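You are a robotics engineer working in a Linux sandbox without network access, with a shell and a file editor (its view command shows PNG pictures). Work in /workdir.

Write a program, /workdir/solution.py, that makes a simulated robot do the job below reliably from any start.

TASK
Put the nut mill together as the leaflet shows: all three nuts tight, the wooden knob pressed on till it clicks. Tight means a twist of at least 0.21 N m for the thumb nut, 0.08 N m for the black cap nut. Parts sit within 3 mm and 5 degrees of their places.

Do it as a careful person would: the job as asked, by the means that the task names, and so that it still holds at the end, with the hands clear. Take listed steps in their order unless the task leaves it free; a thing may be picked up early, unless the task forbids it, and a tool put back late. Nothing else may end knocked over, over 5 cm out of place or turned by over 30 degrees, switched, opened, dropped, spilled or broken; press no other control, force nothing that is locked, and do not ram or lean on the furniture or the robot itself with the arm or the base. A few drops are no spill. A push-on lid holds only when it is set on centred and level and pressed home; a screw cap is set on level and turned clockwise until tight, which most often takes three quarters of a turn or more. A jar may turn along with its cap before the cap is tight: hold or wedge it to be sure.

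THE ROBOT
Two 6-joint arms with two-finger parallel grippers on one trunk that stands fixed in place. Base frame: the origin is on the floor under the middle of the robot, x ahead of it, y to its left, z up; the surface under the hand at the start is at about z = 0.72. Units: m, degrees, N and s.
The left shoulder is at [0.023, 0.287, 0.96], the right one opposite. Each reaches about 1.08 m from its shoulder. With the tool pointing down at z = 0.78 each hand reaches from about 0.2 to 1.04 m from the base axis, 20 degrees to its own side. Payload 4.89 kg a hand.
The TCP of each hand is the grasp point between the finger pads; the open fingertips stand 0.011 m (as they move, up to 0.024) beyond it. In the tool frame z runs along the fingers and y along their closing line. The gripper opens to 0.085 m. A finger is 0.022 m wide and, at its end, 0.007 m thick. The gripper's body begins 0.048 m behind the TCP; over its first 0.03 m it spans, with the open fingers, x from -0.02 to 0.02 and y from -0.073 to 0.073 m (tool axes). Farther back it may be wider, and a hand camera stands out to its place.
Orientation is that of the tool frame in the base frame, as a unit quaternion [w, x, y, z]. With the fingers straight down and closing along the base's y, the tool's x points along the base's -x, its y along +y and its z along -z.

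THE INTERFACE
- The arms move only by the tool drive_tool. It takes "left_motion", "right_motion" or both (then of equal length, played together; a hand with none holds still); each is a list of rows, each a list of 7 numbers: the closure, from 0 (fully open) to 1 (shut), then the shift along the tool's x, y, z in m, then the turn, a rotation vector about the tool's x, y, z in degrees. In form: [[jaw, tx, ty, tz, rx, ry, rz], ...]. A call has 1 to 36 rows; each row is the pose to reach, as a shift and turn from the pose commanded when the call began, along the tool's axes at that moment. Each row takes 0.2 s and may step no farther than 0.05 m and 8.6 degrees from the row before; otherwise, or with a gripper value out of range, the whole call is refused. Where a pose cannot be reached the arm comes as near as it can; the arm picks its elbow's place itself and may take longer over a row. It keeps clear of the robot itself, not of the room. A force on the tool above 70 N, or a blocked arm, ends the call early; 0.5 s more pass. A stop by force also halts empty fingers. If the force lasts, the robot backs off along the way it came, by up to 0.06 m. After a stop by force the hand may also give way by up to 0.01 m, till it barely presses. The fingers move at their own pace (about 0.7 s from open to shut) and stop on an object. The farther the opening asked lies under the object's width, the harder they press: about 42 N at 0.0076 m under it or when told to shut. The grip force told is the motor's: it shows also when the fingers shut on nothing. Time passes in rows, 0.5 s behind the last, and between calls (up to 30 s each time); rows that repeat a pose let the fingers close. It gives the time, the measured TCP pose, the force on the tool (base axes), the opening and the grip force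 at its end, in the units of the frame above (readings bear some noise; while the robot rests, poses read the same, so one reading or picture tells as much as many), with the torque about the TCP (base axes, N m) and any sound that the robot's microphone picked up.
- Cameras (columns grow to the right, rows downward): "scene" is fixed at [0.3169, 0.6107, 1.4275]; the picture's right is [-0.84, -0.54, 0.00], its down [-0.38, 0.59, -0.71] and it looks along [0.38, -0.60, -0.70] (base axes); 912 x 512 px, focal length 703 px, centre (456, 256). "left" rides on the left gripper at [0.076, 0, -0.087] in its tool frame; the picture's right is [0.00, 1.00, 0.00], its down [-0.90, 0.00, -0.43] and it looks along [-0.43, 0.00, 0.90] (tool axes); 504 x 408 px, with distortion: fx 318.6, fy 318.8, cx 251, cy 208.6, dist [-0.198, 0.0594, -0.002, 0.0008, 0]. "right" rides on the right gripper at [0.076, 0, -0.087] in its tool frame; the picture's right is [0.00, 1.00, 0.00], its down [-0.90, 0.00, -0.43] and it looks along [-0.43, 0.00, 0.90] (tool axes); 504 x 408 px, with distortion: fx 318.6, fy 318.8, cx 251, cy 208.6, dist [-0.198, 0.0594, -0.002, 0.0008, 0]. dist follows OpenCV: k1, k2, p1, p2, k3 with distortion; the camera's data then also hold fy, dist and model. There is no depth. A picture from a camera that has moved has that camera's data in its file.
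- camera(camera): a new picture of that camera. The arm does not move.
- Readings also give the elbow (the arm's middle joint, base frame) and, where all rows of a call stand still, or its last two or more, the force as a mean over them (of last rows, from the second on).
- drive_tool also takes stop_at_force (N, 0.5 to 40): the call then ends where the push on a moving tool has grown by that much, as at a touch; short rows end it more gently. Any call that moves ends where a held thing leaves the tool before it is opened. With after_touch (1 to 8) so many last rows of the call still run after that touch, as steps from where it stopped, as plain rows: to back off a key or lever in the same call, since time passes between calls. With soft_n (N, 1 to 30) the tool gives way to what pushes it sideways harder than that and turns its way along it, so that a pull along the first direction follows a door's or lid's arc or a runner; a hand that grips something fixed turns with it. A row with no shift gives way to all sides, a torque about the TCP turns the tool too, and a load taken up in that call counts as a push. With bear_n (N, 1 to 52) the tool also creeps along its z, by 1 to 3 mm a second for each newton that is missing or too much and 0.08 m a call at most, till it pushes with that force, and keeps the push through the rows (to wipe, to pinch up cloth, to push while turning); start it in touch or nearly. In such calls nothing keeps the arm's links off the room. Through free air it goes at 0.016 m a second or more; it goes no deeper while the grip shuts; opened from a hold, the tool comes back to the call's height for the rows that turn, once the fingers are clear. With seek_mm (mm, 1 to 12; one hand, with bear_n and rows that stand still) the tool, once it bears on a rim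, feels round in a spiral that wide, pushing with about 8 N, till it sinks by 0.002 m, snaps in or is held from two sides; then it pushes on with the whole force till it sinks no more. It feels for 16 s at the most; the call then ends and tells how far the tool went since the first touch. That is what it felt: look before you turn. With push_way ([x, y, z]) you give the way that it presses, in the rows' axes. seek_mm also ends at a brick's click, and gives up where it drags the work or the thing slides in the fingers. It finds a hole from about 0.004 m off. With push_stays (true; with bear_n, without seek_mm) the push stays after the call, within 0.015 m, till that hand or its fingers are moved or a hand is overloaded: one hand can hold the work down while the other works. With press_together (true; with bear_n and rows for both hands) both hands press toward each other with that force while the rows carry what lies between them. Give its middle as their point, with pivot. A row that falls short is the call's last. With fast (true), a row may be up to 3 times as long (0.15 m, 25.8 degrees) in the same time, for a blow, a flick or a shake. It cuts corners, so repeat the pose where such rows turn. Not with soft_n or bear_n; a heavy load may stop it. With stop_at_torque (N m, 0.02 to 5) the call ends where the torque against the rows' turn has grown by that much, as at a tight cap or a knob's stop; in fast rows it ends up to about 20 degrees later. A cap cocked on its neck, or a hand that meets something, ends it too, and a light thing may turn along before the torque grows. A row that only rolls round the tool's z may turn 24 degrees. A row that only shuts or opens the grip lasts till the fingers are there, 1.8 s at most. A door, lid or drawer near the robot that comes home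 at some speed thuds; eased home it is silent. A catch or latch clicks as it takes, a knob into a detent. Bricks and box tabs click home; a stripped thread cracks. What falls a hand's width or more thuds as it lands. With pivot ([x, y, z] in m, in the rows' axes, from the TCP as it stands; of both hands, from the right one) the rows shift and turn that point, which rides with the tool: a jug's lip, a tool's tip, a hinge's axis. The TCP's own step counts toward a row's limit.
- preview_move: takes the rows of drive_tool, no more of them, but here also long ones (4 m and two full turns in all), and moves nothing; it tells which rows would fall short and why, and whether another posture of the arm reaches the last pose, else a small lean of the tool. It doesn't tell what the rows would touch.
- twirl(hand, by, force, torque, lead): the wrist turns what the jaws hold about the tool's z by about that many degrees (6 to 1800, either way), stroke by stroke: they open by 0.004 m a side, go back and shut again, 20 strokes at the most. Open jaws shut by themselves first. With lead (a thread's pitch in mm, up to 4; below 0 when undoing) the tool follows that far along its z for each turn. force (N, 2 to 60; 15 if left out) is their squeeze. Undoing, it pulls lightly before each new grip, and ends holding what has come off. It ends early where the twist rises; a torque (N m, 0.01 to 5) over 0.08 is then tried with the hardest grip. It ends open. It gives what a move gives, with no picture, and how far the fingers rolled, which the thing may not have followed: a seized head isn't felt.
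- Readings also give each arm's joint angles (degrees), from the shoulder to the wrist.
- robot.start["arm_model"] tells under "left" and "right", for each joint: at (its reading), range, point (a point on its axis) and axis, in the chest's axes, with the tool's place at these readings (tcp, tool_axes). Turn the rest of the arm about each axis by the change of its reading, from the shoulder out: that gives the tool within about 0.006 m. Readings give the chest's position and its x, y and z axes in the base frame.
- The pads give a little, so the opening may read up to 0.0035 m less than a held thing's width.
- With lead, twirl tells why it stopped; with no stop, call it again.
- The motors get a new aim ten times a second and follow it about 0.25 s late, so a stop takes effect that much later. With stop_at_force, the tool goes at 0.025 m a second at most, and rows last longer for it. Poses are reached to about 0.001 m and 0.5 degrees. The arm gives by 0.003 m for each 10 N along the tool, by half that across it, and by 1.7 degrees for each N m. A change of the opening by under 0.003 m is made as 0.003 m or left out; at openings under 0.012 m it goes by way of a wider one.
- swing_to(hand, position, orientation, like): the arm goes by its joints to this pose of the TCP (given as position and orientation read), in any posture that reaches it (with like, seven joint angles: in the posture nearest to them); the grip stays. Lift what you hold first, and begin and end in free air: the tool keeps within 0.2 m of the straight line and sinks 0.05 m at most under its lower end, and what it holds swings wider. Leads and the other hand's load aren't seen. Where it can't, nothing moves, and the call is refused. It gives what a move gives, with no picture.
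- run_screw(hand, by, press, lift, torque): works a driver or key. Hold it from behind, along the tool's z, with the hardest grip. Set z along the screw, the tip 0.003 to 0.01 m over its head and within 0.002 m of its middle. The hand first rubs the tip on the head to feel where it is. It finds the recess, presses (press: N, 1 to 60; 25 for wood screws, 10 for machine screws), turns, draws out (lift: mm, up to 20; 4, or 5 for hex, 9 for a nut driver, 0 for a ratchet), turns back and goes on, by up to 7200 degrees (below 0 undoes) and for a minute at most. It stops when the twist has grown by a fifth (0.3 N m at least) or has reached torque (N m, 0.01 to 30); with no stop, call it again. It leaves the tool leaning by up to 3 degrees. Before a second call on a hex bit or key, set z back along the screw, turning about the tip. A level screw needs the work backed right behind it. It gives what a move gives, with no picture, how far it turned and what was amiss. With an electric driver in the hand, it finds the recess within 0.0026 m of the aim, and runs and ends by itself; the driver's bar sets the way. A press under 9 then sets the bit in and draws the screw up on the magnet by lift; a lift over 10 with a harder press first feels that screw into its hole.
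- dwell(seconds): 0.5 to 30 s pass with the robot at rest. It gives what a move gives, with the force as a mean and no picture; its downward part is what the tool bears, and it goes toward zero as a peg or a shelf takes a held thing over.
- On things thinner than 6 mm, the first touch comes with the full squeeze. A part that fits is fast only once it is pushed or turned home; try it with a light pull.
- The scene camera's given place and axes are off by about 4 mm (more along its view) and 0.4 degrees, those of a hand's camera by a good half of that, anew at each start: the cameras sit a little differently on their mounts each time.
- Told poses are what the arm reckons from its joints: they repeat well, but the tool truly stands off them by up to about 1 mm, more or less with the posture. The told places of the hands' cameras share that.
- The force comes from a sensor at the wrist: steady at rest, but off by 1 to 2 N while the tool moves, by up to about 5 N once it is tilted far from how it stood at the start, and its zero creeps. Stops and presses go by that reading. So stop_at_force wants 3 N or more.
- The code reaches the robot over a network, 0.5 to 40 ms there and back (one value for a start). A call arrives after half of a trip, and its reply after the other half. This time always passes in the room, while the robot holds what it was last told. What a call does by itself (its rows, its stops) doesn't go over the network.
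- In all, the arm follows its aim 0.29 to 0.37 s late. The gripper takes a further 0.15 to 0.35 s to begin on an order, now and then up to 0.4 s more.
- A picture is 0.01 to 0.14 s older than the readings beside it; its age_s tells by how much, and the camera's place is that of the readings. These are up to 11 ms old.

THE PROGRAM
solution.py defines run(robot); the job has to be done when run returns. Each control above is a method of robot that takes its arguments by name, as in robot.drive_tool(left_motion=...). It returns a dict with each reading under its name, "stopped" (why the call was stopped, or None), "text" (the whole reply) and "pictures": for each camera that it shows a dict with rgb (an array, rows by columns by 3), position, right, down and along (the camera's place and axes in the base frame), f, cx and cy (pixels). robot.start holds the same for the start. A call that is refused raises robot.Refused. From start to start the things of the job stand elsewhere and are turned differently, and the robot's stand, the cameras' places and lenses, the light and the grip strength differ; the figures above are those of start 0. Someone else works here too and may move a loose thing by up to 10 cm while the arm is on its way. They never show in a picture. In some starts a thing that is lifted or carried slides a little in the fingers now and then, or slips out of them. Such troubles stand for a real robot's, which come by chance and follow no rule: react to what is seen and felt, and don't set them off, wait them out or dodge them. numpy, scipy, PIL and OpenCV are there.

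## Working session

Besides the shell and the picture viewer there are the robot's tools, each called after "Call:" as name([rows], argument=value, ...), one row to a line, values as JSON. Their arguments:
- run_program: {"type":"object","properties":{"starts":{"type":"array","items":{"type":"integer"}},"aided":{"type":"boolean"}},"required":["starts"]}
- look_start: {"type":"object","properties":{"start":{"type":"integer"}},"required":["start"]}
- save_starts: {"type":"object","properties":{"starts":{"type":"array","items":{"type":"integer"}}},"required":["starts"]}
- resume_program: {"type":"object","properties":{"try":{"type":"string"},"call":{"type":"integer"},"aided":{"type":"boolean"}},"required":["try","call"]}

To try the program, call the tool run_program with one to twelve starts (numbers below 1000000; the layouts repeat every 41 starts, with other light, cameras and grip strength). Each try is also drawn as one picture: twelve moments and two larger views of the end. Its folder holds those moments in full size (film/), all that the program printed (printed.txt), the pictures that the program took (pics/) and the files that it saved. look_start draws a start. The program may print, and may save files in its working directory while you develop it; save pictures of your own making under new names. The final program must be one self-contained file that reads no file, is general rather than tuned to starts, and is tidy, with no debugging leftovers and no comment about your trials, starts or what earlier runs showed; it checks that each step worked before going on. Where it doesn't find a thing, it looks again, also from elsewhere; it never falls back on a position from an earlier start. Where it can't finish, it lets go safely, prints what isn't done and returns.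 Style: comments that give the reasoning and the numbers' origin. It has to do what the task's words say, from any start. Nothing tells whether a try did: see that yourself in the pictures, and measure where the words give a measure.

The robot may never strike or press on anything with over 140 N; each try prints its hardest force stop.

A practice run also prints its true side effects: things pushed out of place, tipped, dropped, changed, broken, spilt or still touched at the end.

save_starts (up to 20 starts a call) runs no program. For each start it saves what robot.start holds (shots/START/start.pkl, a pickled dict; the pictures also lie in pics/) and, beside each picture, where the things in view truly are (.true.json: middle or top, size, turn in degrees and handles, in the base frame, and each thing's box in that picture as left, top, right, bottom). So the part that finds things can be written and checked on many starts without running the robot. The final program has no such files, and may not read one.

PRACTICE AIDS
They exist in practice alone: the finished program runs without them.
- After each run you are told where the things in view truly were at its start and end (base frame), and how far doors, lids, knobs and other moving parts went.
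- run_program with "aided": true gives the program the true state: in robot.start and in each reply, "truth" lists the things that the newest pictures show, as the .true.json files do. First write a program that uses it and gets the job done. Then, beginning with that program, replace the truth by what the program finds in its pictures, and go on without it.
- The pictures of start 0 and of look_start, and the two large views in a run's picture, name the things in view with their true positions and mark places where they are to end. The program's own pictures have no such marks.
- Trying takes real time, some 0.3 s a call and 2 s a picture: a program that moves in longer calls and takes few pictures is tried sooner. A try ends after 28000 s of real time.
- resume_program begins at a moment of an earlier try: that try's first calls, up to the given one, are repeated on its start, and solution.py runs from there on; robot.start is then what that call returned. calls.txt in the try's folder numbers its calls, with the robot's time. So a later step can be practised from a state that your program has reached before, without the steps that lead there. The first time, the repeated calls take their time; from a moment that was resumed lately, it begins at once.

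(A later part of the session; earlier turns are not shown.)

```bash
cd /workdir && wc -l src/*.py && cat build.sh && cat dev/trace.py
```

```text
(28 Dec 19:00) 90_job.py updated; batch 021 = aided 82,85,88,89,92,96,104,111,120,121
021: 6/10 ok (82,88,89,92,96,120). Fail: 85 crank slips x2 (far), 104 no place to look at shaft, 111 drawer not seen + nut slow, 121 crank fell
   357 src/10_solids.py
    84 src/20_shapes.py
   261 src/30_vision.py
   257 src/35_search.py
   133 src/40_arms.py
   129 src/50_room.py
   159 src/60_grips.py
   236 src/70_bench.py
   320 src/80_handling.py
   392 src/90_job.py
  2328 total
#!/bin/bash
cd /workdir; cat src/[0-9]*.py "$@" > solution.py; python -m py_compile solution.py


# ======== development logging
import pickle, sys, time, traceback, resource
np.set_printoptions(precision=1, suppress=True, linewidth=200)
_T = open('trace.txt', 'w'); _V = open('views.pkl', 'wb'); _S = dict(n=0, bench=None, truth={}, t=0)
def _where():
    skip = ('drive', 'move', '<lambda>', 'persist', 'run', 'refit_host', '<genexpr>', '<listcomp>', 'try_to_go', '<module>')
    return '/'.join(f.name for f in traceback.extract_stack() if f.filename.endswith('solution.py') and f.name not in skip and f.name[0] != '_')
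def _log(*a): print(*a, file=_T, flush=True)
def _rel(pose):
    b = _S['bench']; return inverse(b.mill.pose) @ pose if b and b.mill else pose
def _p6(pose): return unscrew(pose) * np.repeat((1000, 57.296), 3)
_take = Arm.take_reply
def _take2(self, reply, trust):
    aim = self.aim; r = _take(self, reply, trust); _S['t'] = reply['t']
    extra = {k[:50]: str(v)[:160] for k, v in reply.items() if not (k.startswith(('left_', 'right_', 'chest', 'stop')) or k in ('text', 'pictures', 'truth', 't') or 'joints allow' in k)}
    _log('%6.1f' % reply['t'], self.side[0], _rel(self.pose)[:3, 3] * 1000, 'off', (self.pose - aim)[:3, 3] * 1000, '%.1fd' % apart(aim, self.pose)[1], 'F', self.force,
         'Mz %.2f' % self.read('moment')[2], 'gap %.1f' % (self.gap * 1000), _where(), ('STOP ' + r[:110]) if r else '', extra or '')
    if reply['t'] > 1550: raise _Cap()
    return r
class _Cap(BaseException): pass
Arm.take_reply = _take2
def _look(self):
    r = self.robot.camera(camera=self.side); pic = r['pictures'][self.side]
    v = View(pic, self.pose, self.mount, self.gain, self.gap); v.n = _S['n']; _S['n'] += 1; b = _S['bench']
    v.truth = r.get('truth') or []
    meta = {k: x for k, x in pic.items() if k != 'rgb'}
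    pickle.dump(dict(n=v.n, t=_S['t'], where=_where(), side=self.side, png=cv2.imencode('.png', v.rgb)[1], meta=meta, pose=self.pose, mount=self.mount.copy(), gain=self.gain.copy(), gap=self.gap,
                     truth=v.truth, things=[(t.shape.name, t.pose, t in b.mounted) for t in b.things], load=self.load and (self.load.shape.name, self.load.pose)), _V); _V.flush()
    _log('       view', v.n, _where())
    return v
Arm.look = _look
_NAMES = {'bush': 'white bush', 'collar': 'blue collar', 'cap nut': 'black cap nut', 'crank': 'mill crank', 'hopper': 'red hopper', 'drawer': 'catch drawer', 'bridge': 'black bridge', 'knob': 'wooden knob', 'parts board': 'mill parts board'}
def _err(shape, pose, views):
    c = [t for v in views[-1:] for t in getattr(v, 'truth', []) if t['name'] == _NAMES.get(shape.name, shape.name)]
    if not c: return ''
    m = apply(pose, shape.middle); t = min(c, key=lambda t: np.linalg.norm(m - t['centre']))
    return 'ERR %s tilt %.0f/%s' % ((m - t['centre']) * 1000, angle_between(pose[:3, 2], Z), t.get('tilt'))
_fit = fit
def fit(shape, pose, views, slack, others=(), widths=FINE, at=None):
    out, score = _fit(shape, pose, views, slack, others, widths, at); w = _where()
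    if not w.endswith(('judged/fit', 'best_fit/fit', 'fit_load/fit')):
        _log('         fit', shape.name, w.split('/')[-2], [v.n for v in views], 'score %.2f' % score, 'moved', (apply(out, shape.middle) - apply(pose, shape.middle)) * 1000, '%.1fd' % apart(pose, out)[1], _err(shape, out, views))
    return out, score
_best_fit = best_fit
def best_fit(shape, starts, views, *a, **k):
    out, score = _best_fit(shape, starts, views, *a, **k)
    _log('         best', shape.name, _where().split('/')[-2], [v.n for v in views], 'score %.2f' % score, 'moved', (apply(out, shape.middle) - apply(starts[0], shape.middle)) * 1000, '%.1fd' % apart(starts[0], out)[1], _err(shape, out, views))
    return out, score
_fit_load = fit_load
def fit_load(arm, view, *a, **k):
    out, score = _fit_load(arm, view, *a, **k); s = arm.load.shape
    if 'refit_load' not in _where(): _log('         load', s.name, view.n, 'score %.2f' % score, 'moved', (apply(out, s.middle) - arm.load.middle) * 1000, _err(s, view.tool @ out, [view]))
    else: _S['scores'] = _S.get('scores', []) + [score]
    return out, score
_refit_load = refit_load
def refit_load(arm, view):
    s = arm.load.shape; before = arm.load.pose; _S['scores'] = []; _refit_load(arm, view); out = arm.load.pose
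    _log('         reload', s.name, view.n, 'score %.2f/%.2f' % (_S['scores'][-1], max(_S['scores'][:-1])), 'moved', (apply(out, s.middle) - apply(before, s.middle)) * 1000, '%.1fd' % apart(before, out)[1], _err(s, view.tool @ out, [view]))
_settle = settle
def settle(shape, poses, views, known):
    t = _settle(shape, poses, views, known)
    if 'look_closely' in _where(): _log('         settle', shape.name, [v.n for v in views], 'score %.2f' % t.score, _rel(frame(t.middle))[:3, 3] * 1000, _err(shape, t.pose, views))
    return t
_find = Search.find
def _find2(self, shape, *a, **k):
    t = _find(self, shape, *a, **k); _log('         found', shape.name, 'score %.2f' % t.score, t.middle * 1000, 'yaw %.0f' % heading(t.pose), next((e for e in (_err(shape, t.pose, [v]) for v in self.views) if e), '')); return t
Search.find = _find2
_pick = pick
def pick(bench, part, plan):
    g = plan.grip; _log('       PLAN', part.shape.name, plan.arm.side, 'cost %.1f/%.1f' % (plan.cost, g.cost), 'width %.0f' % (g.width * 1000), 'lean %.0f -> %.0f' % (leaning(plan.start @ g.pose), leaning(plan.way[-1] @ g.pose)), 'grip', _p6(g.pose)[:3])
    return _pick(bench, part, plan)
_stroke = Spanner.stroke
def _stroke2(self, torque):
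    r = _stroke(self, torque); _log('       STROKE to %.0f of %d twist %.3f' % (self.angle, self.twirl.span, r)); return r
Spanner.stroke = _stroke2
_trouble = Trouble.__init__
def _trouble2(self, *a): _log('TROUBLE', a[0], _where()); Exception.__init__(self, *a)
Trouble.__init__ = _trouble2
_run = run
def run(robot):
    with contextlib.suppress(SystemExit): _run(robot)
    print('t %.0f' % _S['t'])
_persist = persist
def persist(bench, name, step, tries=3):
    _S['bench'] = bench; _log('=====', name); c = time.process_time()
    try: ok = _persist(bench, name, step, tries)
    except _Cap:
        _log('TIME CAP'); print('TIME CAP in', name); raise SystemExit
    except Exception:
        _log(traceback.format_exc()); print(traceback.format_exc()[-600:]); ok = False
    if not ok and name in ('drawer', 'hopper', 'first thumb nut', 'second thumb nut', 'crank turned for the knob'):
        print('SKIPPED', name); ok = True
        with contextlib.suppress(Trouble): recover(bench)
    _log('      ', name, 'cpu %.0f' % (time.process_time() - c), 'rss', resource.getrusage(0).ru_maxrss // 1000, 'mounts', [_p6(inverse(NOMINAL_MOUNT) @ a.mount) for a in bench.arms] if name[:4] == 'find' else '')
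    return ok
```

```bash
cd /workdir && cat src/00* 2>/dev/null; cat src/10_solids.py src/20_shapes.py
```

```text
import collections
import contextlib
import functools
import heapq
import itertools

import cv2
import numpy as np
from scipy.ndimage import map_coordinates
from scipy.spatial.distance import cdist
from scipy.spatial.transform import Rotation

MM = 0.001
X, Y, Z = np.eye(3)


# ---------------------------------------------------------------- rigid frames

def unit(v):
    v = np.asarray(v, float)
    return v / (np.linalg.norm(v, axis=-1, keepdims=True) + 1e-12)


def frame(position=(0, 0, 0), axes=None):
    """A pose as a 4 x 4 matrix."""
    pose = np.eye(4)
    pose[:3, 3] = position
    if axes is not None:
        pose[:3, :3] = axes
    return pose


def shift(x=0.0, y=0.0, z=0.0):
    return frame((x, y, z))


def turn(axis, degrees):
    return frame(axes=cv2.Rodrigues(unit(axis) * np.radians(degrees))[0])


def screw(vector):
    """The pose for six numbers: a shift (m) and a rotation vector (rad)."""
    return frame(vector[:3], cv2.Rodrigues(np.array(vector[3:], float))[0])


def unscrew(pose):
    return np.r_[pose[:3, 3], Rotation.from_matrix(pose[:3, :3]).as_rotvec()]


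inverse = np.linalg.inv  # with the transpose instead, rounding errors would triple at each correction of a pose


def apply(pose, points):
    return np.asarray(points) @ pose[:3, :3].T + pose[:3, 3]


def angle_between(a, b):
    return np.degrees(np.arccos(np.clip(unit(a) @ unit(b), -1, 1)))


def swing(a, b):
    """The shortest turn that brings direction a onto direction b."""
    axis = np.cross(a, b)
    if np.linalg.norm(axis) < 1e-9:
        axis = np.cross(a, X if abs(unit(a)[0]) < 0.9 else Y)
    return turn(axis, angle_between(a, b))


def about(point, rotation):
    """A rotation, carried out around a point."""
    return frame(point) @ rotation @ frame(-np.asarray(point))


def heading(pose):
    return np.degrees(np.arctan2(pose[1, 0], pose[0, 0]))


def wrap(degrees, period=360.0):
    return (degrees + period / 2) % period - period / 2


def apart(a, b):
    """Distance (m) and angle (degrees) between two poses."""
    step = unscrew(inverse(a) @ b)
    return np.linalg.norm(step[:3]), np.degrees(np.linalg.norm(step[3:]))


# ---------------------------------------------------------------- solids
# A solid is a flat outline that is either spun or extruded. It tells the signed distance of any
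# point (for collisions and lines of sight) and lists points on its edges and faces (for pictures).

def arc(x, y, radius, start=0, end=360, pieces=32):
    angles = np.radians(np.linspace(start, end, pieces + 1))
    points = np.c_[x + radius * np.cos(angles), y + radius * np.sin(angles)]
    return points[:-1] if abs(end - start) == 360 else points


def rectangle(x0, x1, y0, y1, radius=0):
    if not radius:
        return np.array([(x1, y1), (x0, y1), (x0, y0), (x1, y0)], float)
    middles = rectangle(x0 + radius, x1 - radius, y0 + radius, y1 - radius)
    return np.vstack([arc(x, y, radius, 90 * k, 90 * k + 90, 5) for k, (x, y) in enumerate(middles)])


class Outline:
    """A polygon with holes (given in mm, counter-clockwise) and its table of signed distances."""

    def __init__(self, outer, holes=()):
        self.loops = [np.array(outer, float) * MM] + [np.array(hole, float)[::-1] * MM for hole in holes]
        self.low, self.high = self.loops[0].min(0) - 12 * MM, self.loops[0].max(0) + 12 * MM
        self.cell = max(0.4 * MM, (self.high - self.low).max() / 200)

    def table(self):
        axes = [np.arange(low, high + self.cell, self.cell) for low, high in zip(self.low, self.high)]
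        x, y = np.meshgrid(*axes, indexing="ij")
        nearest, inside = np.full(x.shape, np.inf), np.zeros(x.shape, bool)
        for loop in self.loops:
            for (ax, ay), (bx, by) in zip(loop, np.roll(loop, -1, 0)):
                dx, dy = bx - ax, by - ay
                along = np.clip(((x - ax) * dx + (y - ay) * dy) / (dx * dx + dy * dy + 1e-18), 0, 1)
                if ax or bx:  # a side on x = 0 is the axis of a spun solid, not a face
                    nearest = np.minimum(nearest, np.hypot(x - ax - along * dx, y - ay - along * dy))
                inside ^= ((ay > y) != (by > y)) & (x < ax + (y - ay) * dx / (dy or 1e-12))
        return np.where(inside, -nearest, nearest)

    def distance(self, x, y):
        cx, cy = np.clip(x, self.low[0], self.high[0]), np.clip(y, self.low[1], self.high[1])
        inner = map_coordinates(self.table, [(cx - self.low[0]) / self.cell, (cy - self.low[1]) / self.cell],
                                order=1, mode="nearest")
        beyond = np.hypot(x - cx, y - cy)
        return np.where(beyond > 0, np.hypot(inner, beyond), inner)

    def sides(self):
        """Each side as: start, end, its outward normal and that of the side before."""
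        for loop in self.loops:
            ends = np.roll(loop, -1, 0)
            normals = unit(ends - loop)[:, ::-1] * (1, -1)
            yield from zip(loop, ends, normals, np.roll(normals, 1, 0))


def spaced(a, b, step):
    count = max(1, round(np.linalg.norm(np.subtract(b, a)) / step + 0.123))
    return a + np.outer((np.arange(count) + 0.5) / count, np.subtract(b, a))


def thinned(points, cell):
    """One point out of each cube of this size."""
    return points[np.unique(np.round(points / cell), axis=0, return_index=True)[1]]


def edge_rows(points, tangent, normal_a, normal_b, convex=True):
    """Edge points as rows: place, direction, the normals of the two faces that meet there, convexity."""
    columns = [np.broadcast_to(c, points.shape) for c in (points, tangent, normal_a, normal_b)]
    return np.hstack(columns + [np.full((len(points), 1), float(convex))])


class Spun:
    """A profile of (radius, height) corners, spun about the z axis of the pose `at`."""

    def __init__(self, profile, at=np.eye(4), colour=None):
        self.outline, self.at, self.colour = Outline(profile), at, colour

    def distance(self, points):
        return self.outline.distance(np.maximum(np.hypot(points[:, 0], points[:, 1]), self.outline.cell), points[:, 2])

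    @staticmethod
    def spin(pair, angles):
        return np.c_[pair[0] * np.cos(angles), pair[0] * np.sin(angles), np.full(len(angles), pair[1])]

    @staticmethod
    def round_about(radius, step, least):
        count = max(least, round(2 * np.pi * radius / step))
        return (np.arange(count) + 0.5) * 2 * np.pi / count

    def edges(self, step):
        # Lines along the profile, 5 degrees apart: those at the limb become the outline in a picture.
        lines, half = np.radians(np.arange(0, 360, 5)), np.radians(2.5)
        for a, b, normal, before in self.outline.sides():
            if a[0] > 0:
                angles = self.round_about(a[0], step, 12)
                yield edge_rows(self.spin(a, angles), self.spin((1, 0), angles + np.pi / 2), self.spin(normal, angles),
                                self.spin(before, angles), before[0] * normal[1] - before[1] * normal[0] > 0)
            if normal[0] > 0.1:
                for point in spaced(a, b, step):
                    yield edge_rows(self.spin(point, lines), self.spin(unit(b - a), lines),
                                    self.spin(normal, lines + half), self.spin(normal, lines - half))

    def faces(self, step):
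        for a, b, normal, _ in self.outline.sides():
            if a[0] or b[0]:
                for point in spaced(a, b, step):
                    angles = self.round_about(point[0], step, 4)
                    yield np.c_[self.spin(point, angles), self.spin(normal, angles)]


class Slab:
    """An outline in the x-y plane of the pose `at`, extruded from bottom to top (mm)."""

    def __init__(self, outer, bottom, top, holes=(), at=np.eye(4), colour=None):
        self.outline, self.bottom, self.top = Outline(outer, holes), bottom * MM, top * MM
        self.at, self.colour = at, colour

    def distance(self, points):
        across = self.outline.distance(points[:, 0], points[:, 1])
        along = np.maximum(self.bottom - points[:, 2], points[:, 2] - self.top)
        return np.where((across > 0) & (along > 0), np.hypot(across, along), np.maximum(across, along))

    def rim(self, step):
        """Points round the outline, with their normals; of very short sides only some give one."""
        walked = 0.0
        for a, b, normal, _ in self.outline.sides():
            walked += np.linalg.norm(b - a)
            if walked > 0.6 * step:
                walked = 0.0
                yield spaced(np.r_[a, 0], np.r_[b, 0], step), np.r_[normal, 0]

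    def edges(self, step):
        for points, normal in self.rim(step):
            for height, face in ((self.bottom, -Z), (self.top, Z)):
                yield edge_rows(points + height * Z, np.cross(Z, normal), normal, face)
        for a, _, normal, before in self.outline.sides():
            yield edge_rows(spaced(np.r_[a, self.bottom], np.r_[a, self.top], step), Z, np.r_[normal, 0],
                            np.r_[before, 0], before[0] * normal[1] - before[1] * normal[0] > 0)

    def faces(self, step):
        for points, normal in self.rim(step):
            for height in spaced(self.bottom * Z, self.top * Z, step):
                yield np.c_[points + height, np.tile(normal, (len(points), 1))]
        low, high = self.outline.loops[0].min(0), self.outline.loops[0].max(0)
        x, y = (grid.ravel() for grid in np.meshgrid(*spaced(low, high, step * 1.4).T))
        flat = np.c_[x, y, 0 * x][self.outline.distance(x, y) < -0.5 * MM]
        for height, face in ((self.bottom, -Z), (self.top, Z)):
            yield np.c_[flat + height * Z, np.tile(face, (len(flat), 1))]


def box(x0, x1, y0, y1, z0, z1, **more):
    return Slab(rectangle(x0, x1, y0, y1), z0, z1, **more)


def rod(radius, bottom, top, **more):
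    return Spun([(0, bottom), (radius, bottom), (radius, top), (0, top)], **more)


def tube(inner, outer, bottom, top, **more):
    return Spun([(inner, bottom), (outer, bottom), (outer, top), (inner, top)], **more)


class Shape:
    """A rigid union of solids. `folds` is its symmetry about z: 0 for round, else how often it repeats."""

    def __init__(self, name, solids, step=2.0, folds=1, colour=None):
        self.name, self.solids, self.step, self.folds, self.colour = name, solids, step * MM, folds, colour
        self.into = [inverse(solid.at) for solid in solids]
        self.colours = {solid.colour or colour for solid in solids}
        self.contours = {}

    def distance(self, points):
        return np.min([s.distance(apply(into, points)) for s, into in zip(self.solids, self.into)], axis=0)

    def gather(self, kind, step):
        """The edge or face rows of all solids in the shape's frame, and the solid that each belongs to."""
        blocks = []
        for solid in self.solids:
            rows = np.vstack(list(getattr(solid, kind)(step)))
            for k in range(0, rows.shape[1] - 2, 3):
                rows[:, k:k + 3] = rows[:, k:k + 3] @ solid.at[:3, :3].T
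            rows[:, :3] += solid.at[:3, 3]
            blocks.append(rows)
        return np.vstack(blocks), np.repeat(np.arange(len(blocks)), [len(rows) for rows in blocks])

    def edges(self):
        rows, _ = self.gather("edges", self.step)
        return rows[self.distance(rows[:, :3] + unit(rows[:, 6:9] + rows[:, 9:12]) * 0.8 * MM) > 0.1 * MM]

    def faces(self):
        """Points on the surface with their normals, and the name of the colour at each."""
        rows, owner = self.gather("faces", 1.5 * self.step)
        bare = self.distance(rows[:, :3] + rows[:, 3:] * 0.8 * MM) > 0.1 * MM
        return rows[bare], np.array([s.colour or self.colour or "" for s in self.solids])[owner[bare]]

    def skin(self):
        """Points all over the surface, corners included, for collision tests."""
        return np.vstack([self.faces[0][:, :3], self.edges[self.sharp(self.edges), :3]])

    def sparse_skin(self):
        return thinned(self.skin, 2.5 * self.step)

    def bounds(self):
        return self.skin.min(0), self.skin.max(0)

    def middle(self):
        return np.mean(self.bounds, axis=0)

    def radius(self):
        return np.linalg.norm(self.skin - self.middle, axis=1).max()

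    @staticmethod
    def sharp(rows):
        return np.sum(rows[:, 6:9] * rows[:, 9:12], 1) < np.cos(np.radians(28))

    def hides(self, points, eye):
        """Which of these points the shape hides from the eye (both in its frame); marches along the rays."""
        rays, hidden = unit(eye - points), np.zeros(len(points), bool)
        nearest = np.sum((self.middle - points) * rays, 1)
        half = np.sqrt(np.maximum(self.radius ** 2 + nearest ** 2 - np.sum((self.middle - points) ** 2, 1), 0))
        gone = np.maximum(nearest - half, 1.0 * MM)
        end = np.minimum(nearest + half, np.linalg.norm(eye - points, axis=1))
        for count in range(30):
            live = np.flatnonzero(~hidden & (gone < end))
            if not len(live):
                break
            free = self.distance(points[live] + rays[live] * gone[live, None])
            hidden[live] = free < -0.05 * MM
            gone[live] += np.maximum(free, (1.2 + 0.1 * count) * MM)
        return hidden

    def contour(self, eye, coarseness=1):
        """The edge points that show from the eye: place, direction (clockwise round the outline), and how
        sure they are to show as an edge. Eyes that lie close together share one answer."""
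        x, y, z = eye - self.middle
        steps = np.array([2, 3, 0.08]) * coarseness
        slant, toward = np.degrees((np.arctan2(np.hypot(x, y), z), np.arctan2(y, x)))
        key = tuple(np.round((slant, toward * bool(self.folds), np.log(np.linalg.norm((x, y, z)))) / steps) * steps)
        if key not in self.contours:
            columns = self.trace(self.middle + apply(turn(Z, key[1]) @ turn(Y, key[0]), np.exp(key[2]) * Z))
            self.contours[key] = [column.astype(np.float32) for column in columns]
        points, tangents, weights = self.contours[key]
        spin = np.eye(3) if self.folds else turn(Z, toward)[:3, :3]
        return points @ spin.T, tangents @ spin.T, weights

    def trace(self, eye):
        rows = self.edges
        to_eye = eye - rows[:, :3]
        front_a, front_b = np.sum(to_eye * rows[:, 6:9], 1) > 0, np.sum(to_eye * rows[:, 9:12], 1) > 0
        limb = (front_a != front_b) & (rows[:, 12] > 0)
        shown = limb | (front_a & front_b & self.sharp(rows))
        rows, limb = rows[shown], limb[shown]
        outward = unit(rows[:, 6:9] + rows[:, 9:12])
        clear = ~self.hides(rows[:, :3] + outward * 0.5 * MM, eye)
        way = np.where(np.sum(np.cross(eye - rows[:, :3], rows[:, 3:6]) * outward, 1, keepdims=True) > 0, 1, -1)
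        return rows[clear, :3], (way * rows[:, 3:6])[clear], np.where(limb, 1.0, 0.6)[clear]

    def surface(self, eye):
        """The face points that show from the eye, and their colours' names."""
        rows, colours = self.faces
        shown = np.flatnonzero(np.sum(unit(eye - rows[:, :3]) * rows[:, 3:], 1) > 0.4)
        shown = shown[::1 + len(shown) // 300]
        shown = shown[~self.hides(rows[shown, :3] + rows[shown, 3:] * 0.5 * MM, eye)]
        return rows[shown, :3], colours[shown]


# ---------------------------------------------------------------- the things
# All sizes are in mm, measured by fitting these solids to close pictures from many sides.
# A part's origin is the middle of its underside as it sits in the finished mill.

def mill_shape():
    key = np.degrees(np.arcsin(4.5 / 26.2))
    bore = np.vstack([arc(0, 0, 26.2, key - 90, 90 - key, 20), [(4.5, 36), (-4.5, 36)],
                      arc(0, 0, 26.2, 90 + key, 270 - key, 20), [(-4.5, -36), (4.5, -36)]])
    walls = [(73.8, 59.8), (-73.8, 59.8), (-73.8, -59.8), (-46.2, -59.8), (-46.2, 55), (46.2, 55), (46.2, -59.8),
             (73.8, -59.8)]
    post = [(0, 92), (6.4, 92), (6.4, 146), (3.9, 146), (3.9, 168.7), (0, 168.7)]
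    return Shape("mill body", [
        Slab(rectangle(-94, 94, -74, 74, 3), 0, 10, colour="black"),
        Slab(walls, 10, 55),
        Slab(rectangle(-73.8, 73.8, -59.8, 59.8), 55, 78, [rectangle(-47, 47, -48, 48)]),
        Slab(rectangle(-76.1, 76.1, -62.1, 62.1, 3), 78, 92, [bore]),
        Spun(post, shift(63 * MM), "steel"), Spun(post, shift(-63 * MM), "steel"),
        box(-47, 47, -8.7, 8.7, 56.5, 61.5, colour="steel"),
        tube(6.2, 8.7, 61.5, 76, colour="steel")], 4, colour="wood")


MILL = mill_shape()
LEFT_BOARD = Shape("hopper board", [
    box(-150, 150, -105, 105, 0, 8), tube(4.3, 9, 8, 23, at=shift(-16 * MM, -66.3 * MM))], 5, colour="wood")
RIGHT_BOARD = Shape("parts board", [
    box(-150, 150, -105, 105, 0, 8),
    *[box(x - 3.8, x + 3.8, y0, y1, 8, 16) for x, y0, y1 in ((12, -13, 23), (85, -13, 23), (10, 52, 98), (80, 52, 98))],
    *[rod(4.1, 8, 16.5, at=shift(x * MM, y * MM)) for x, y in ((-110, 2.7), (110, -66.3))]], 5, colour="wood")
DRAWER = Shape("drawer", [
    Slab(rectangle(-45, 45, -55.3, 54), 0, 40.6, [rectangle(-41, 41, -54.8, 50)]),
    box(-44, 44, -54.3, 53, 0.01, 4), box(-51.8, 51.8, -62.2, -54.3, 0, 45.5),
    Spun([(0, 61.8), (5.5, 61.8), (5.5, 67), (10.8, 71), (10.8, 84.5), (9.3, 86), (0, 86)],
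         shift(z=24.5 * MM) @ turn(X, 90), "brass")], 3, colour="brown")
BARREL = Shape("ring's barrel", [Spun([(20.2, 0), (24.5, 0), (24.5, 12), (29, 12), (29, 22.3), (27.5, 24), (22.2, 24)])])
LUGS = Shape("ring's lugs", [box(-4, 4, 24, 35, 4.2, 12), box(-4, 4, -35, -24, 4.2, 12)], 1, 2, "steel")
RING = Shape("grinding ring", BARREL.solids + LUGS.solids, 2, 2, "steel")
HOPPER = Shape("hopper", [
    Spun([(30, 0), (33.4, 0), (33.4, 11.5), (34.6, 15.5), (49.4, 37.5), (50.6, 41.5), (50.6, 51), (50.1, 51.9),
          (49.05, 52.2), (48, 51.9), (47.5, 51), (47.5, 42), (46.3, 38), (31.2, 16), (30, 12)])], 3, 0, "red")
SHAFT = Shape("grinding shaft", [
    Spun([(0, 0), (1.5, 0), (3.2, 1), (4, 3), (4, 18), (15.8, 18), (15.8, 21.5), (7.7, 40), (5.8, 40), (5.8, 116),
          (4.6, 116), (4.6, 127), (3.75, 127), (3.75, 137.3), (3, 139.2), (1.2, 140), (0, 140)])], 2, 0, "steel")
BRIDGE = Shape("bridge", [
    Slab(rectangle(-77, 77, -16, 16, 9), 0, 8, [arc(0, 0, 9.85), arc(63, 0, 4.5), arc(-63, 0, 4.5)])], 2.5, 2, "black")
NUT = Shape("thumb nut", [
    Spun([(4.1, 0), (8.7, 0), (8.7, 4.6), (14.1, 4.6), (14.65, 5.1), (14.65, 14.25), (14, 14.9), (4.1, 14.9)])],
    1.5, 0, "brass")
BUSH = Shape("bush", [
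    Spun([(6.2, 0), (9.7, 0), (9.7, 7.3), (14.05, 7.3), (14.05, 17.2), (6.2, 17.2)])], 1.5, 0, "white")
COLLAR = Shape("collar", [tube(6.5, 11.65, 0, 11.8)], 1.5, 0, "blue")
CRANK = Shape("crank", [
    Slab(np.vstack([arc(0, 0, 14, 87.3, 272.7, 20), arc(85, 0, 10, -87.3, 87.3, 16)]), 0, 12,
         [rectangle(-4.5, 4.5, -4.5, 4.5)]),
    rod(3.9, 12, 27, at=shift(85 * MM))], 2, 1, "steel")
CAP = Shape("cap nut", [
    Spun([(0, 12), (4, 12), (4, 0), (14.5, 0), (14.5, 12.1), (12.9, 12.1), (12.9, 17.6), (7.7, 20.3), (0, 20.9)])],
    1.5, 0, "black")
KNOB = Shape("knob", [
    Spun([(0, 15), (4.1, 15), (4.1, 0), (11.85, 0), (12.4, 16.4), (14, 21.9), (13.9, 30.3), (11.7, 32.7), (6, 35.2),
          (0, 36)])], 1.5, 0, "brown")

TABLE_Z = 0.72
BOARD_TOP = 8 * MM
FULL_GAP = 0.0854


def fingertip(gap):
    """How far the fingertips stand beyond the TCP: the fingers swing on links 57.5 mm long."""
    return 0.011 + np.sqrt(0.0575 ** 2 - (0.037 - (FULL_GAP - gap) / 2) ** 2) - 0.044


@functools.cache
def finger_shape(gap_mm):
    """One finger with its linkage (on the +y side), for this opening."""
    half, tip = gap_mm / 2, fingertip(gap_mm * MM) / MM
    knuckle = np.interp(gap_mm, (0, 30, 85), (64, 69, 72)), np.interp(gap_mm, (0, 30, 85), (-62, -72, -92))
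    sideways = frame(axes=np.array([Y, Z, X]).T)
    return Shape("finger", [
        Slab([(half + 7.5, tip), (half, tip), (half, tip - 38), (half + 15, tip - 38), (half + 13.5, tip - 4),
              (half + 7.5, tip - 2)], -11, 11, at=sideways),
        Slab([(half + 15, tip - 33), (half + 0.1, tip - 38), (min(half, 15) + 0.1, -48), (0.1, -48), (0.1, -104),
              (38, -104), (knuckle[0] - 6, knuckle[1] - 9), knuckle, (half + 34, tip - 46)], -19, 19, at=sideways)], 3)
```

```bash
cd /workdir && cat src/30_vision.py
```

```text
# ---------------------------------------------------------------- pictures

# The hand camera's nominal place on the tool, from the robot's description.
NOMINAL_MOUNT = frame((0.0757, 0, -0.087), np.array([Y, unit((-0.903, 0, -0.4295)), unit((-0.4295, 0, 0.903))]).T)

# Mean and spread of each material's colour: log brightness, log red/green, log green/blue.
COLOURS = {
    "pine": (4.89, 0.15, 0.33, 0.22, 0.03, 0.05), "beech": (4.50, 0.25, 0.47, 0.42, 0.05, 0.08),
    "black": (4.03, 0.00, 0.00, 0.22, 0.04, 0.07), "white": (5.21, 0.01, 0.06, 0.22, 0.03, 0.04),
    "blue": (4.50, -0.32, -0.41, 0.30, 0.12, 0.10), "brass": (4.30, 0.24, 0.91, 0.40, 0.07, 0.19),
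    "brown": (4.12, 0.37, 0.33, 0.32, 0.07, 0.11), "red": (4.04, 1.04, 0.25, 0.30, 0.23, 0.12),
    "steel": (4.70, 0.01, 0.04, 0.50, 0.05, 0.08), "table": (3.70, 0.26, 0.18, 0.30, 0.09, 0.09)}
# Shade darkens every material and deepens its hue, so the three numbers vary together.
SHADING = np.array([[1, -0.55, -0.5], [-0.55, 1, 0.7], [-0.5, 0.7, 1]])
PINE_RGB = np.array([150, 127, 89])  # the boards' colour under the light that these numbers stand for


def sample(image, pixels, interpolation=cv2.INTER_LINEAR):
    """The image's values at an array of (column, row) positions."""
    flat = pixels.reshape(-1, 2).astype(np.float32)
    padded = np.vstack([flat, np.zeros((256 - len(flat) % 256, 2), np.float32)]).reshape(-1, 256, 2)
    values = cv2.remap(image, padded, None, interpolation, borderMode=cv2.BORDER_REPLICATE)
    return values.reshape(-1, *image.shape[2:])[:len(flat)].reshape(pixels.shape[:-1] + image.shape[2:])


def rim_match(inside, outside):
    """From 0.3 to 1: how well a shape's likeness on the two sides of an edge suits its outline.
    It tells the outline from glints within it and from shadows beside it."""
    inside, outside = inside / np.float32(255), outside / np.float32(255)
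    return 0.3 + 0.35 * np.sqrt(inside) + 0.35 * np.sqrt(np.maximum(inside - outside, 0))


class View:
    """One picture of a hand camera, with the tool's pose and the opening at that moment."""

    def __init__(self, picture, tool, mount, gain, gap):
        self.rgb = np.asarray(picture["rgb"], np.uint8)
        # The camera's told axes have one more digit than the tool's, so they give the tool's orientation.
        axes = Rotation.from_matrix(np.array([picture["right"], picture["down"], picture["along"]]).T).as_matrix()
        self.tool = frame(tool[:3, 3], axes @ NOMINAL_MOUNT[:3, :3].T)
        self.mount, self.gain, self.gap = mount, gain, gap
        self.focal = np.array([picture["f"], picture.get("fy", picture["f"])])
        self.centre = np.array([picture["cx"], picture["cy"]])
        self.lens = np.asarray(picture.get("dist", np.zeros(5)), float)
        self.size = np.array(self.rgb.shape[1::-1])

    @property
    def pose(self):
        return self.tool @ self.mount

    def project(self, points):
        """Pixels of points that are given in the camera's frame; those far out of view land off the picture."""
        depth = np.maximum(points[..., 2], 0.005)
        x, y = points[..., 0] / depth, points[..., 1] / depth
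        r2 = np.minimum(x * x + y * y, 2.0)
        k1, k2, p1, p2, k3 = self.lens
        radial = 1 + r2 * (k1 + r2 * (k2 + r2 * k3))
        return np.stack([x * radial + 2 * p1 * x * y + p2 * (r2 + 2 * x * x),
                         y * radial + p1 * (r2 + 2 * y * y) + 2 * p2 * x * y], -1) * self.focal + self.centre

    def pixels(self, points):
        return self.project(apply(inverse(self.pose), points))

    def unblocked(self):
        """1 where the picture shows the room, 0 at its border and on the hand's own fingers."""
        mask = np.ones(self.rgb.shape[:2], np.uint8)
        to_camera = inverse(self.mount)
        for side in (1, -1):
            for solid in finger_shape(round(self.gap / MM)).solids:
                corners = [np.c_[solid.outline.loops[0], np.full(len(solid.outline.loops[0]), height)]
                           for height in (solid.bottom, solid.top)]
                corners = apply(solid.at, np.vstack(corners)) * (1, side, 1)
                if len(corners) > 12:
                    corners = corners[np.abs(corners[:, 1]) > self.gap / 2 - MM]
                pixels = self.project(apply(to_camera, corners))
                cv2.fillConvexPoly(mask, cv2.convexHull(np.round(pixels).astype(np.int32)), 0)
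        mask[[0, -1], :] = mask[:, [0, -1]] = 0
        return cv2.erode(mask, np.ones((5, 5), np.uint8)).astype(np.float32)

    def slopes(self):
        """The picture's gradient to the right and downward, per colour, relative to the local brightness."""
        smooth = cv2.GaussianBlur(self.rgb.astype(np.float32), (0, 0), 0.7)
        level = cv2.GaussianBlur(smooth.mean(2), (0, 0), 6)[..., None] + 25
        return [cv2.Scharr(smooth, cv2.CV_32F, *way, scale=1 / 32) / level for way in ((1, 0), (0, 1))]

    def grain(self):
        """The gradient that noise alone gives: most of a picture is plain."""
        return float(np.percentile(np.linalg.norm(self.slopes[0], axis=2), 40)) + 0.003

    def materials(self):
        """For each material: how likely each pixel shows it (0 to 255). Glints give the colours long tails."""
        logs = np.log(cv2.blur(self.rgb, (2, 2)) * self.gain.astype(np.float32) + 8)
        features = logs @ np.array([[1 / 3, 1, 0], [1 / 3, -1, 1], [1 / 3, 0, -1]], np.float32)
        whiten, odds = np.linalg.cholesky(np.linalg.inv(SHADING)).astype(np.float32), {}
        for name, numbers in COLOURS.items():
            mean, spread = np.array(numbers, np.float32).reshape(2, 3)
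            off = (features - mean) @ (whiten / spread[:, None])
            odds[name] = (1 + np.einsum("ijk,ijk->ij", off, off) / 5) ** -4 / spread.prod()
        total = sum(odds.values())
        # Black and white are steel's own darkest and brightest looks.
        odds["steel"] = odds["steel"] + odds["black"] + odds["white"]
        odds["wood"] = odds.pop("pine") + odds.pop("beech")  # a colour cast turns one into the other
        return {name: (255 * value / total).astype(np.uint8) for name, value in odds.items()}

    def likeness(self, shape):
        """How likely each pixel shows one of the shape's materials (0 to 255)."""
        return functools.reduce(cv2.add, (self.materials[colour] for colour in shape.colours))

    def outline_maps(self, shape, low, high):
        """For a window of the picture and each of 16 directions of the outward normal: how well an
        outline of the shape runs through or right beside each pixel."""
        window = np.s_[low[1]:high[1], low[0]:high[0]]
        gx, gy = (slope[window] for slope in self.slopes)
        ways = np.c_[np.cos(np.arange(16) * np.pi / 8), np.sin(np.arange(16) * np.pi / 8)].astype(np.float32)
        across = [np.linalg.norm(gx * c + gy * s, axis=2) for c, s in ways[:8]]
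        clear = [np.maximum(across[k] - 1.2 * across[k - 4] - self.grain, 0) for k in range(8)]
        own = self.likeness(shape)[window]
        beside = [cv2.warpAffine(own, np.c_[np.eye(2), -2 * way], own.shape[::-1]) for way in ways]
        return np.array([cv2.blur(clear[k % 8] / (clear[k % 8] + 0.05) * rim_match(beside[k - 8], beside[k]), (3, 3))
                         for k in range(16)])

    def edge_peaks(self, shape, pixels, normals, reach):
        """Along each normal: the offsets (pixels) of the three strongest edges, and their strengths from 0 to 1."""
        offsets = np.arange(-reach - 0.5, reach + 0.6, 0.5)
        tangents = normals[:, ::-1] * (1, -1)
        line = pixels[:, None] + offsets[:, None] * normals[:, None]
        lines = np.array([line + side * tangents[:, None] for side in (-0.7, 0.7)])
        gx, gy = (sample(slope, lines, cv2.INTER_CUBIC).mean(0) for slope in self.slopes)
        across = np.linalg.norm(gx * normals[:, None, :1] + gy * normals[:, None, 1:], axis=2)
        along = np.linalg.norm(gx * tangents[:, None, :1] + gy * tangents[:, None, 1:], axis=2)
        left, mid, right = across[:, :-2], across[:, 1:-1], across[:, 2:]
        clear = np.maximum(mid - 1.2 * along[:, 1:-1] - self.grain, 0)
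        strength = np.where((mid > left) & (mid >= right), clear / (clear + 0.03), 0)
        strength *= rim_match(*sample(self.likeness(shape), np.array([line[:, 1:-1] + side * normals[:, None] for side in (-2, 2)])))
        place = offsets[1:-1] + 0.25 * (left - right) / np.minimum(left - 2 * mid + right, -1e-9)
        best = np.argsort(-strength, 1)[:, :3]
        return np.take_along_axis(np.clip(place, -reach - 1, reach + 1), best, 1), np.take_along_axis(strength, best, 1)


# ---------------------------------------------------------------- fitting shapes to pictures

class Thing:
    """A shape at a pose in the base frame, with the score of the fit that put it there."""

    def __init__(self, shape, pose, score=0.0):
        self.shape, self.pose, self.score = shape, pose, score

    @property
    def middle(self):
        return apply(self.pose, self.shape.middle)

    @property
    def axis(self):
        return self.pose[:3, 2]

    def distance(self, points):
        return self.shape.distance(apply(inverse(self.pose), points))


def in_sight(points, eye, things):
    """Which of the points no thing hides from the eye."""
    shown = np.ones(len(points), bool)
    for thing in things:
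        into = inverse(thing.pose)
        shown[shown] = ~thing.shape.hides(apply(into, points[shown]), apply(into, eye))
    return shown


def outline_in(view, thing, others=()):
    """The thing's edge points that show in this view, in its own frame: place, direction and weight."""
    eye = view.pose[:3, 3]
    points, tangents, weights = thing.shape.contour(apply(inverse(thing.pose), eye))
    placed = apply(thing.pose, points)
    shown = sample(view.unblocked, view.pixels(placed)) > 0.99
    shown[shown] = in_sight(placed[shown], eye, others)
    return points[shown], tangents[shown], weights[shown]


def linearise(view, pose, points, tangents):
    """Pixels and normals of edge points, and how far each moves along its normal per m of shift in the camera's frame."""
    to_camera = inverse(view.pose) @ pose
    seen = apply(to_camera, points)
    pixels = view.project(seen)
    rates = np.stack([(view.project(seen + 1e-5 * axis) - pixels) / 1e-5 for axis in (X, Y, Z)], -1)
    normals = unit(np.einsum("nij,nj->ni", rates, tangents @ to_camera[:3, :3].T))[:, ::-1] * (1, -1)
    return seen, pixels, normals, np.einsum("ni,nij->nj", normals, rates)


def robust_step(rates, offsets, strengths, weights, stiffness, pull, width):
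    """The change of the unknowns that lays most edge points on edges; each may choose among its peaks."""
    step, rows = np.zeros(rates.shape[1]), np.arange(len(rates))
    for _ in range(4):
        misses = offsets - (rates @ step)[:, None]
        merit = strengths / (1 + (misses / width) ** 2) ** 2
        chosen = np.argmax(merit, 1)
        weighted = rates.T * (merit[rows, chosen] * weights / max(width, 1.0) ** 2)
        step = np.linalg.solve(weighted @ rates + stiffness, weighted @ offsets[rows, chosen] + pull)
    return step, weighted @ rates


FINE = (3.0, 1.5, 0.9, 0.6, 0.6)  # how far off (pixels) an edge may lie in each round of a fit


def fit(shape, pose, views, slack, others=(), widths=FINE, at=None):
    """Moves a shape's pose until its edges lie on those of the pictures; gives the pose and its score.

    slack: how far it may plausibly be off, in mm along and degrees about the axes of the frame `at`
    (if none is given: the base's axes, at the shape's middle)."""
    stiffness = np.diag(1 / (np.array(slack, float) * np.repeat((MM, np.pi / 180), 3)) ** 2)
    at = frame(apply(pose, shape.middle)) if at is None else at
    start = own = inverse(at) @ pose
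    for round_, width in enumerate(widths):
        if round_ % 2 == 0:
            outlines = [outline_in(view, Thing(shape, at @ own), others) for view in views]
        blocks = []
        for view, (points, tangents, weights) in zip(views, outlines):
            if len(points):
                _, pixels, normals, rates = linearise(view, at @ own, points, tangents)
                rates = rates @ (inverse(view.pose) @ at)[:3, :3]
                blocks.append((np.c_[rates, np.cross(apply(own, points), rates)],
                               *view.edge_peaks(shape, pixels, normals, np.ceil(2 * width + 0.5)), weights))
        if not blocks:
            return pose, 0.0
        rates, offsets, strengths, weights = (np.concatenate(column) for column in zip(*blocks))
        step, _ = robust_step(rates, offsets, strengths, weights, stiffness, -stiffness @ unscrew(own @ inverse(start)), width)
        own = screw(step) @ own
    support = np.max(strengths * np.exp(-0.5 * ((offsets - (rates @ step)[:, None]) / 0.8) ** 2), 1)
    return at @ own, float(support @ weights / (weights.sum() + 5))


def best_fit(shape, starts, views, slack, others=(), widths=FINE):
    """The best of the fits from several starts, and its score. The slack counts in the shape's own frame."""
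    return max((fit(shape, start, views, slack, others, widths, start) for start in starts), key=lambda pair: pair[1])


def calibrate(mount, things, views, widths=(4.0, 2.5, 1.5, 1.0, 0.7, 0.6, 0.6)):
    """Fits the camera's place on the tool together with the things' poses; both are changed in place."""
    units = np.repeat((MM, np.pi / 180), 3)
    stiffness = np.diag(np.r_[(2.5, 2.5, 2.5, 0.3, 0.3, 0.3) * units, np.tile(10 * units, len(things))] ** -2.0)
    for width in widths:
        blocks = []
        for view, (k, thing) in itertools.product(views, enumerate(things, 1)):
            points, tangents, weights = outline_in(view, thing, [other for other in things if other is not thing])
            if len(points):
                seen, pixels, normals, rates = linearise(view, thing.pose, points, tangents)
                own = rates @ (inverse(view.pose) @ thing.pose)[:3, :3]
                row = np.zeros((len(points), len(stiffness)))
                row[:, :6] = -np.c_[rates, np.cross(seen, rates)]
                row[:, 6 * k:6 * k + 6] = np.c_[own, np.cross(points, own)]
                blocks.append((row, *view.edge_peaks(thing.shape, pixels, normals, np.ceil(2 * width + 0.5)), weights))
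        pull = -stiffness[:, :6] @ unscrew(inverse(NOMINAL_MOUNT) @ mount)
        step, _ = robust_step(*(np.concatenate(column) for column in zip(*blocks)), stiffness, pull, width)
        mount[:] = mount @ screw(step[:6])
        for k, thing in enumerate(things, 1):
            thing.pose = thing.pose @ screw(step[6 * k:6 * k + 6])
```

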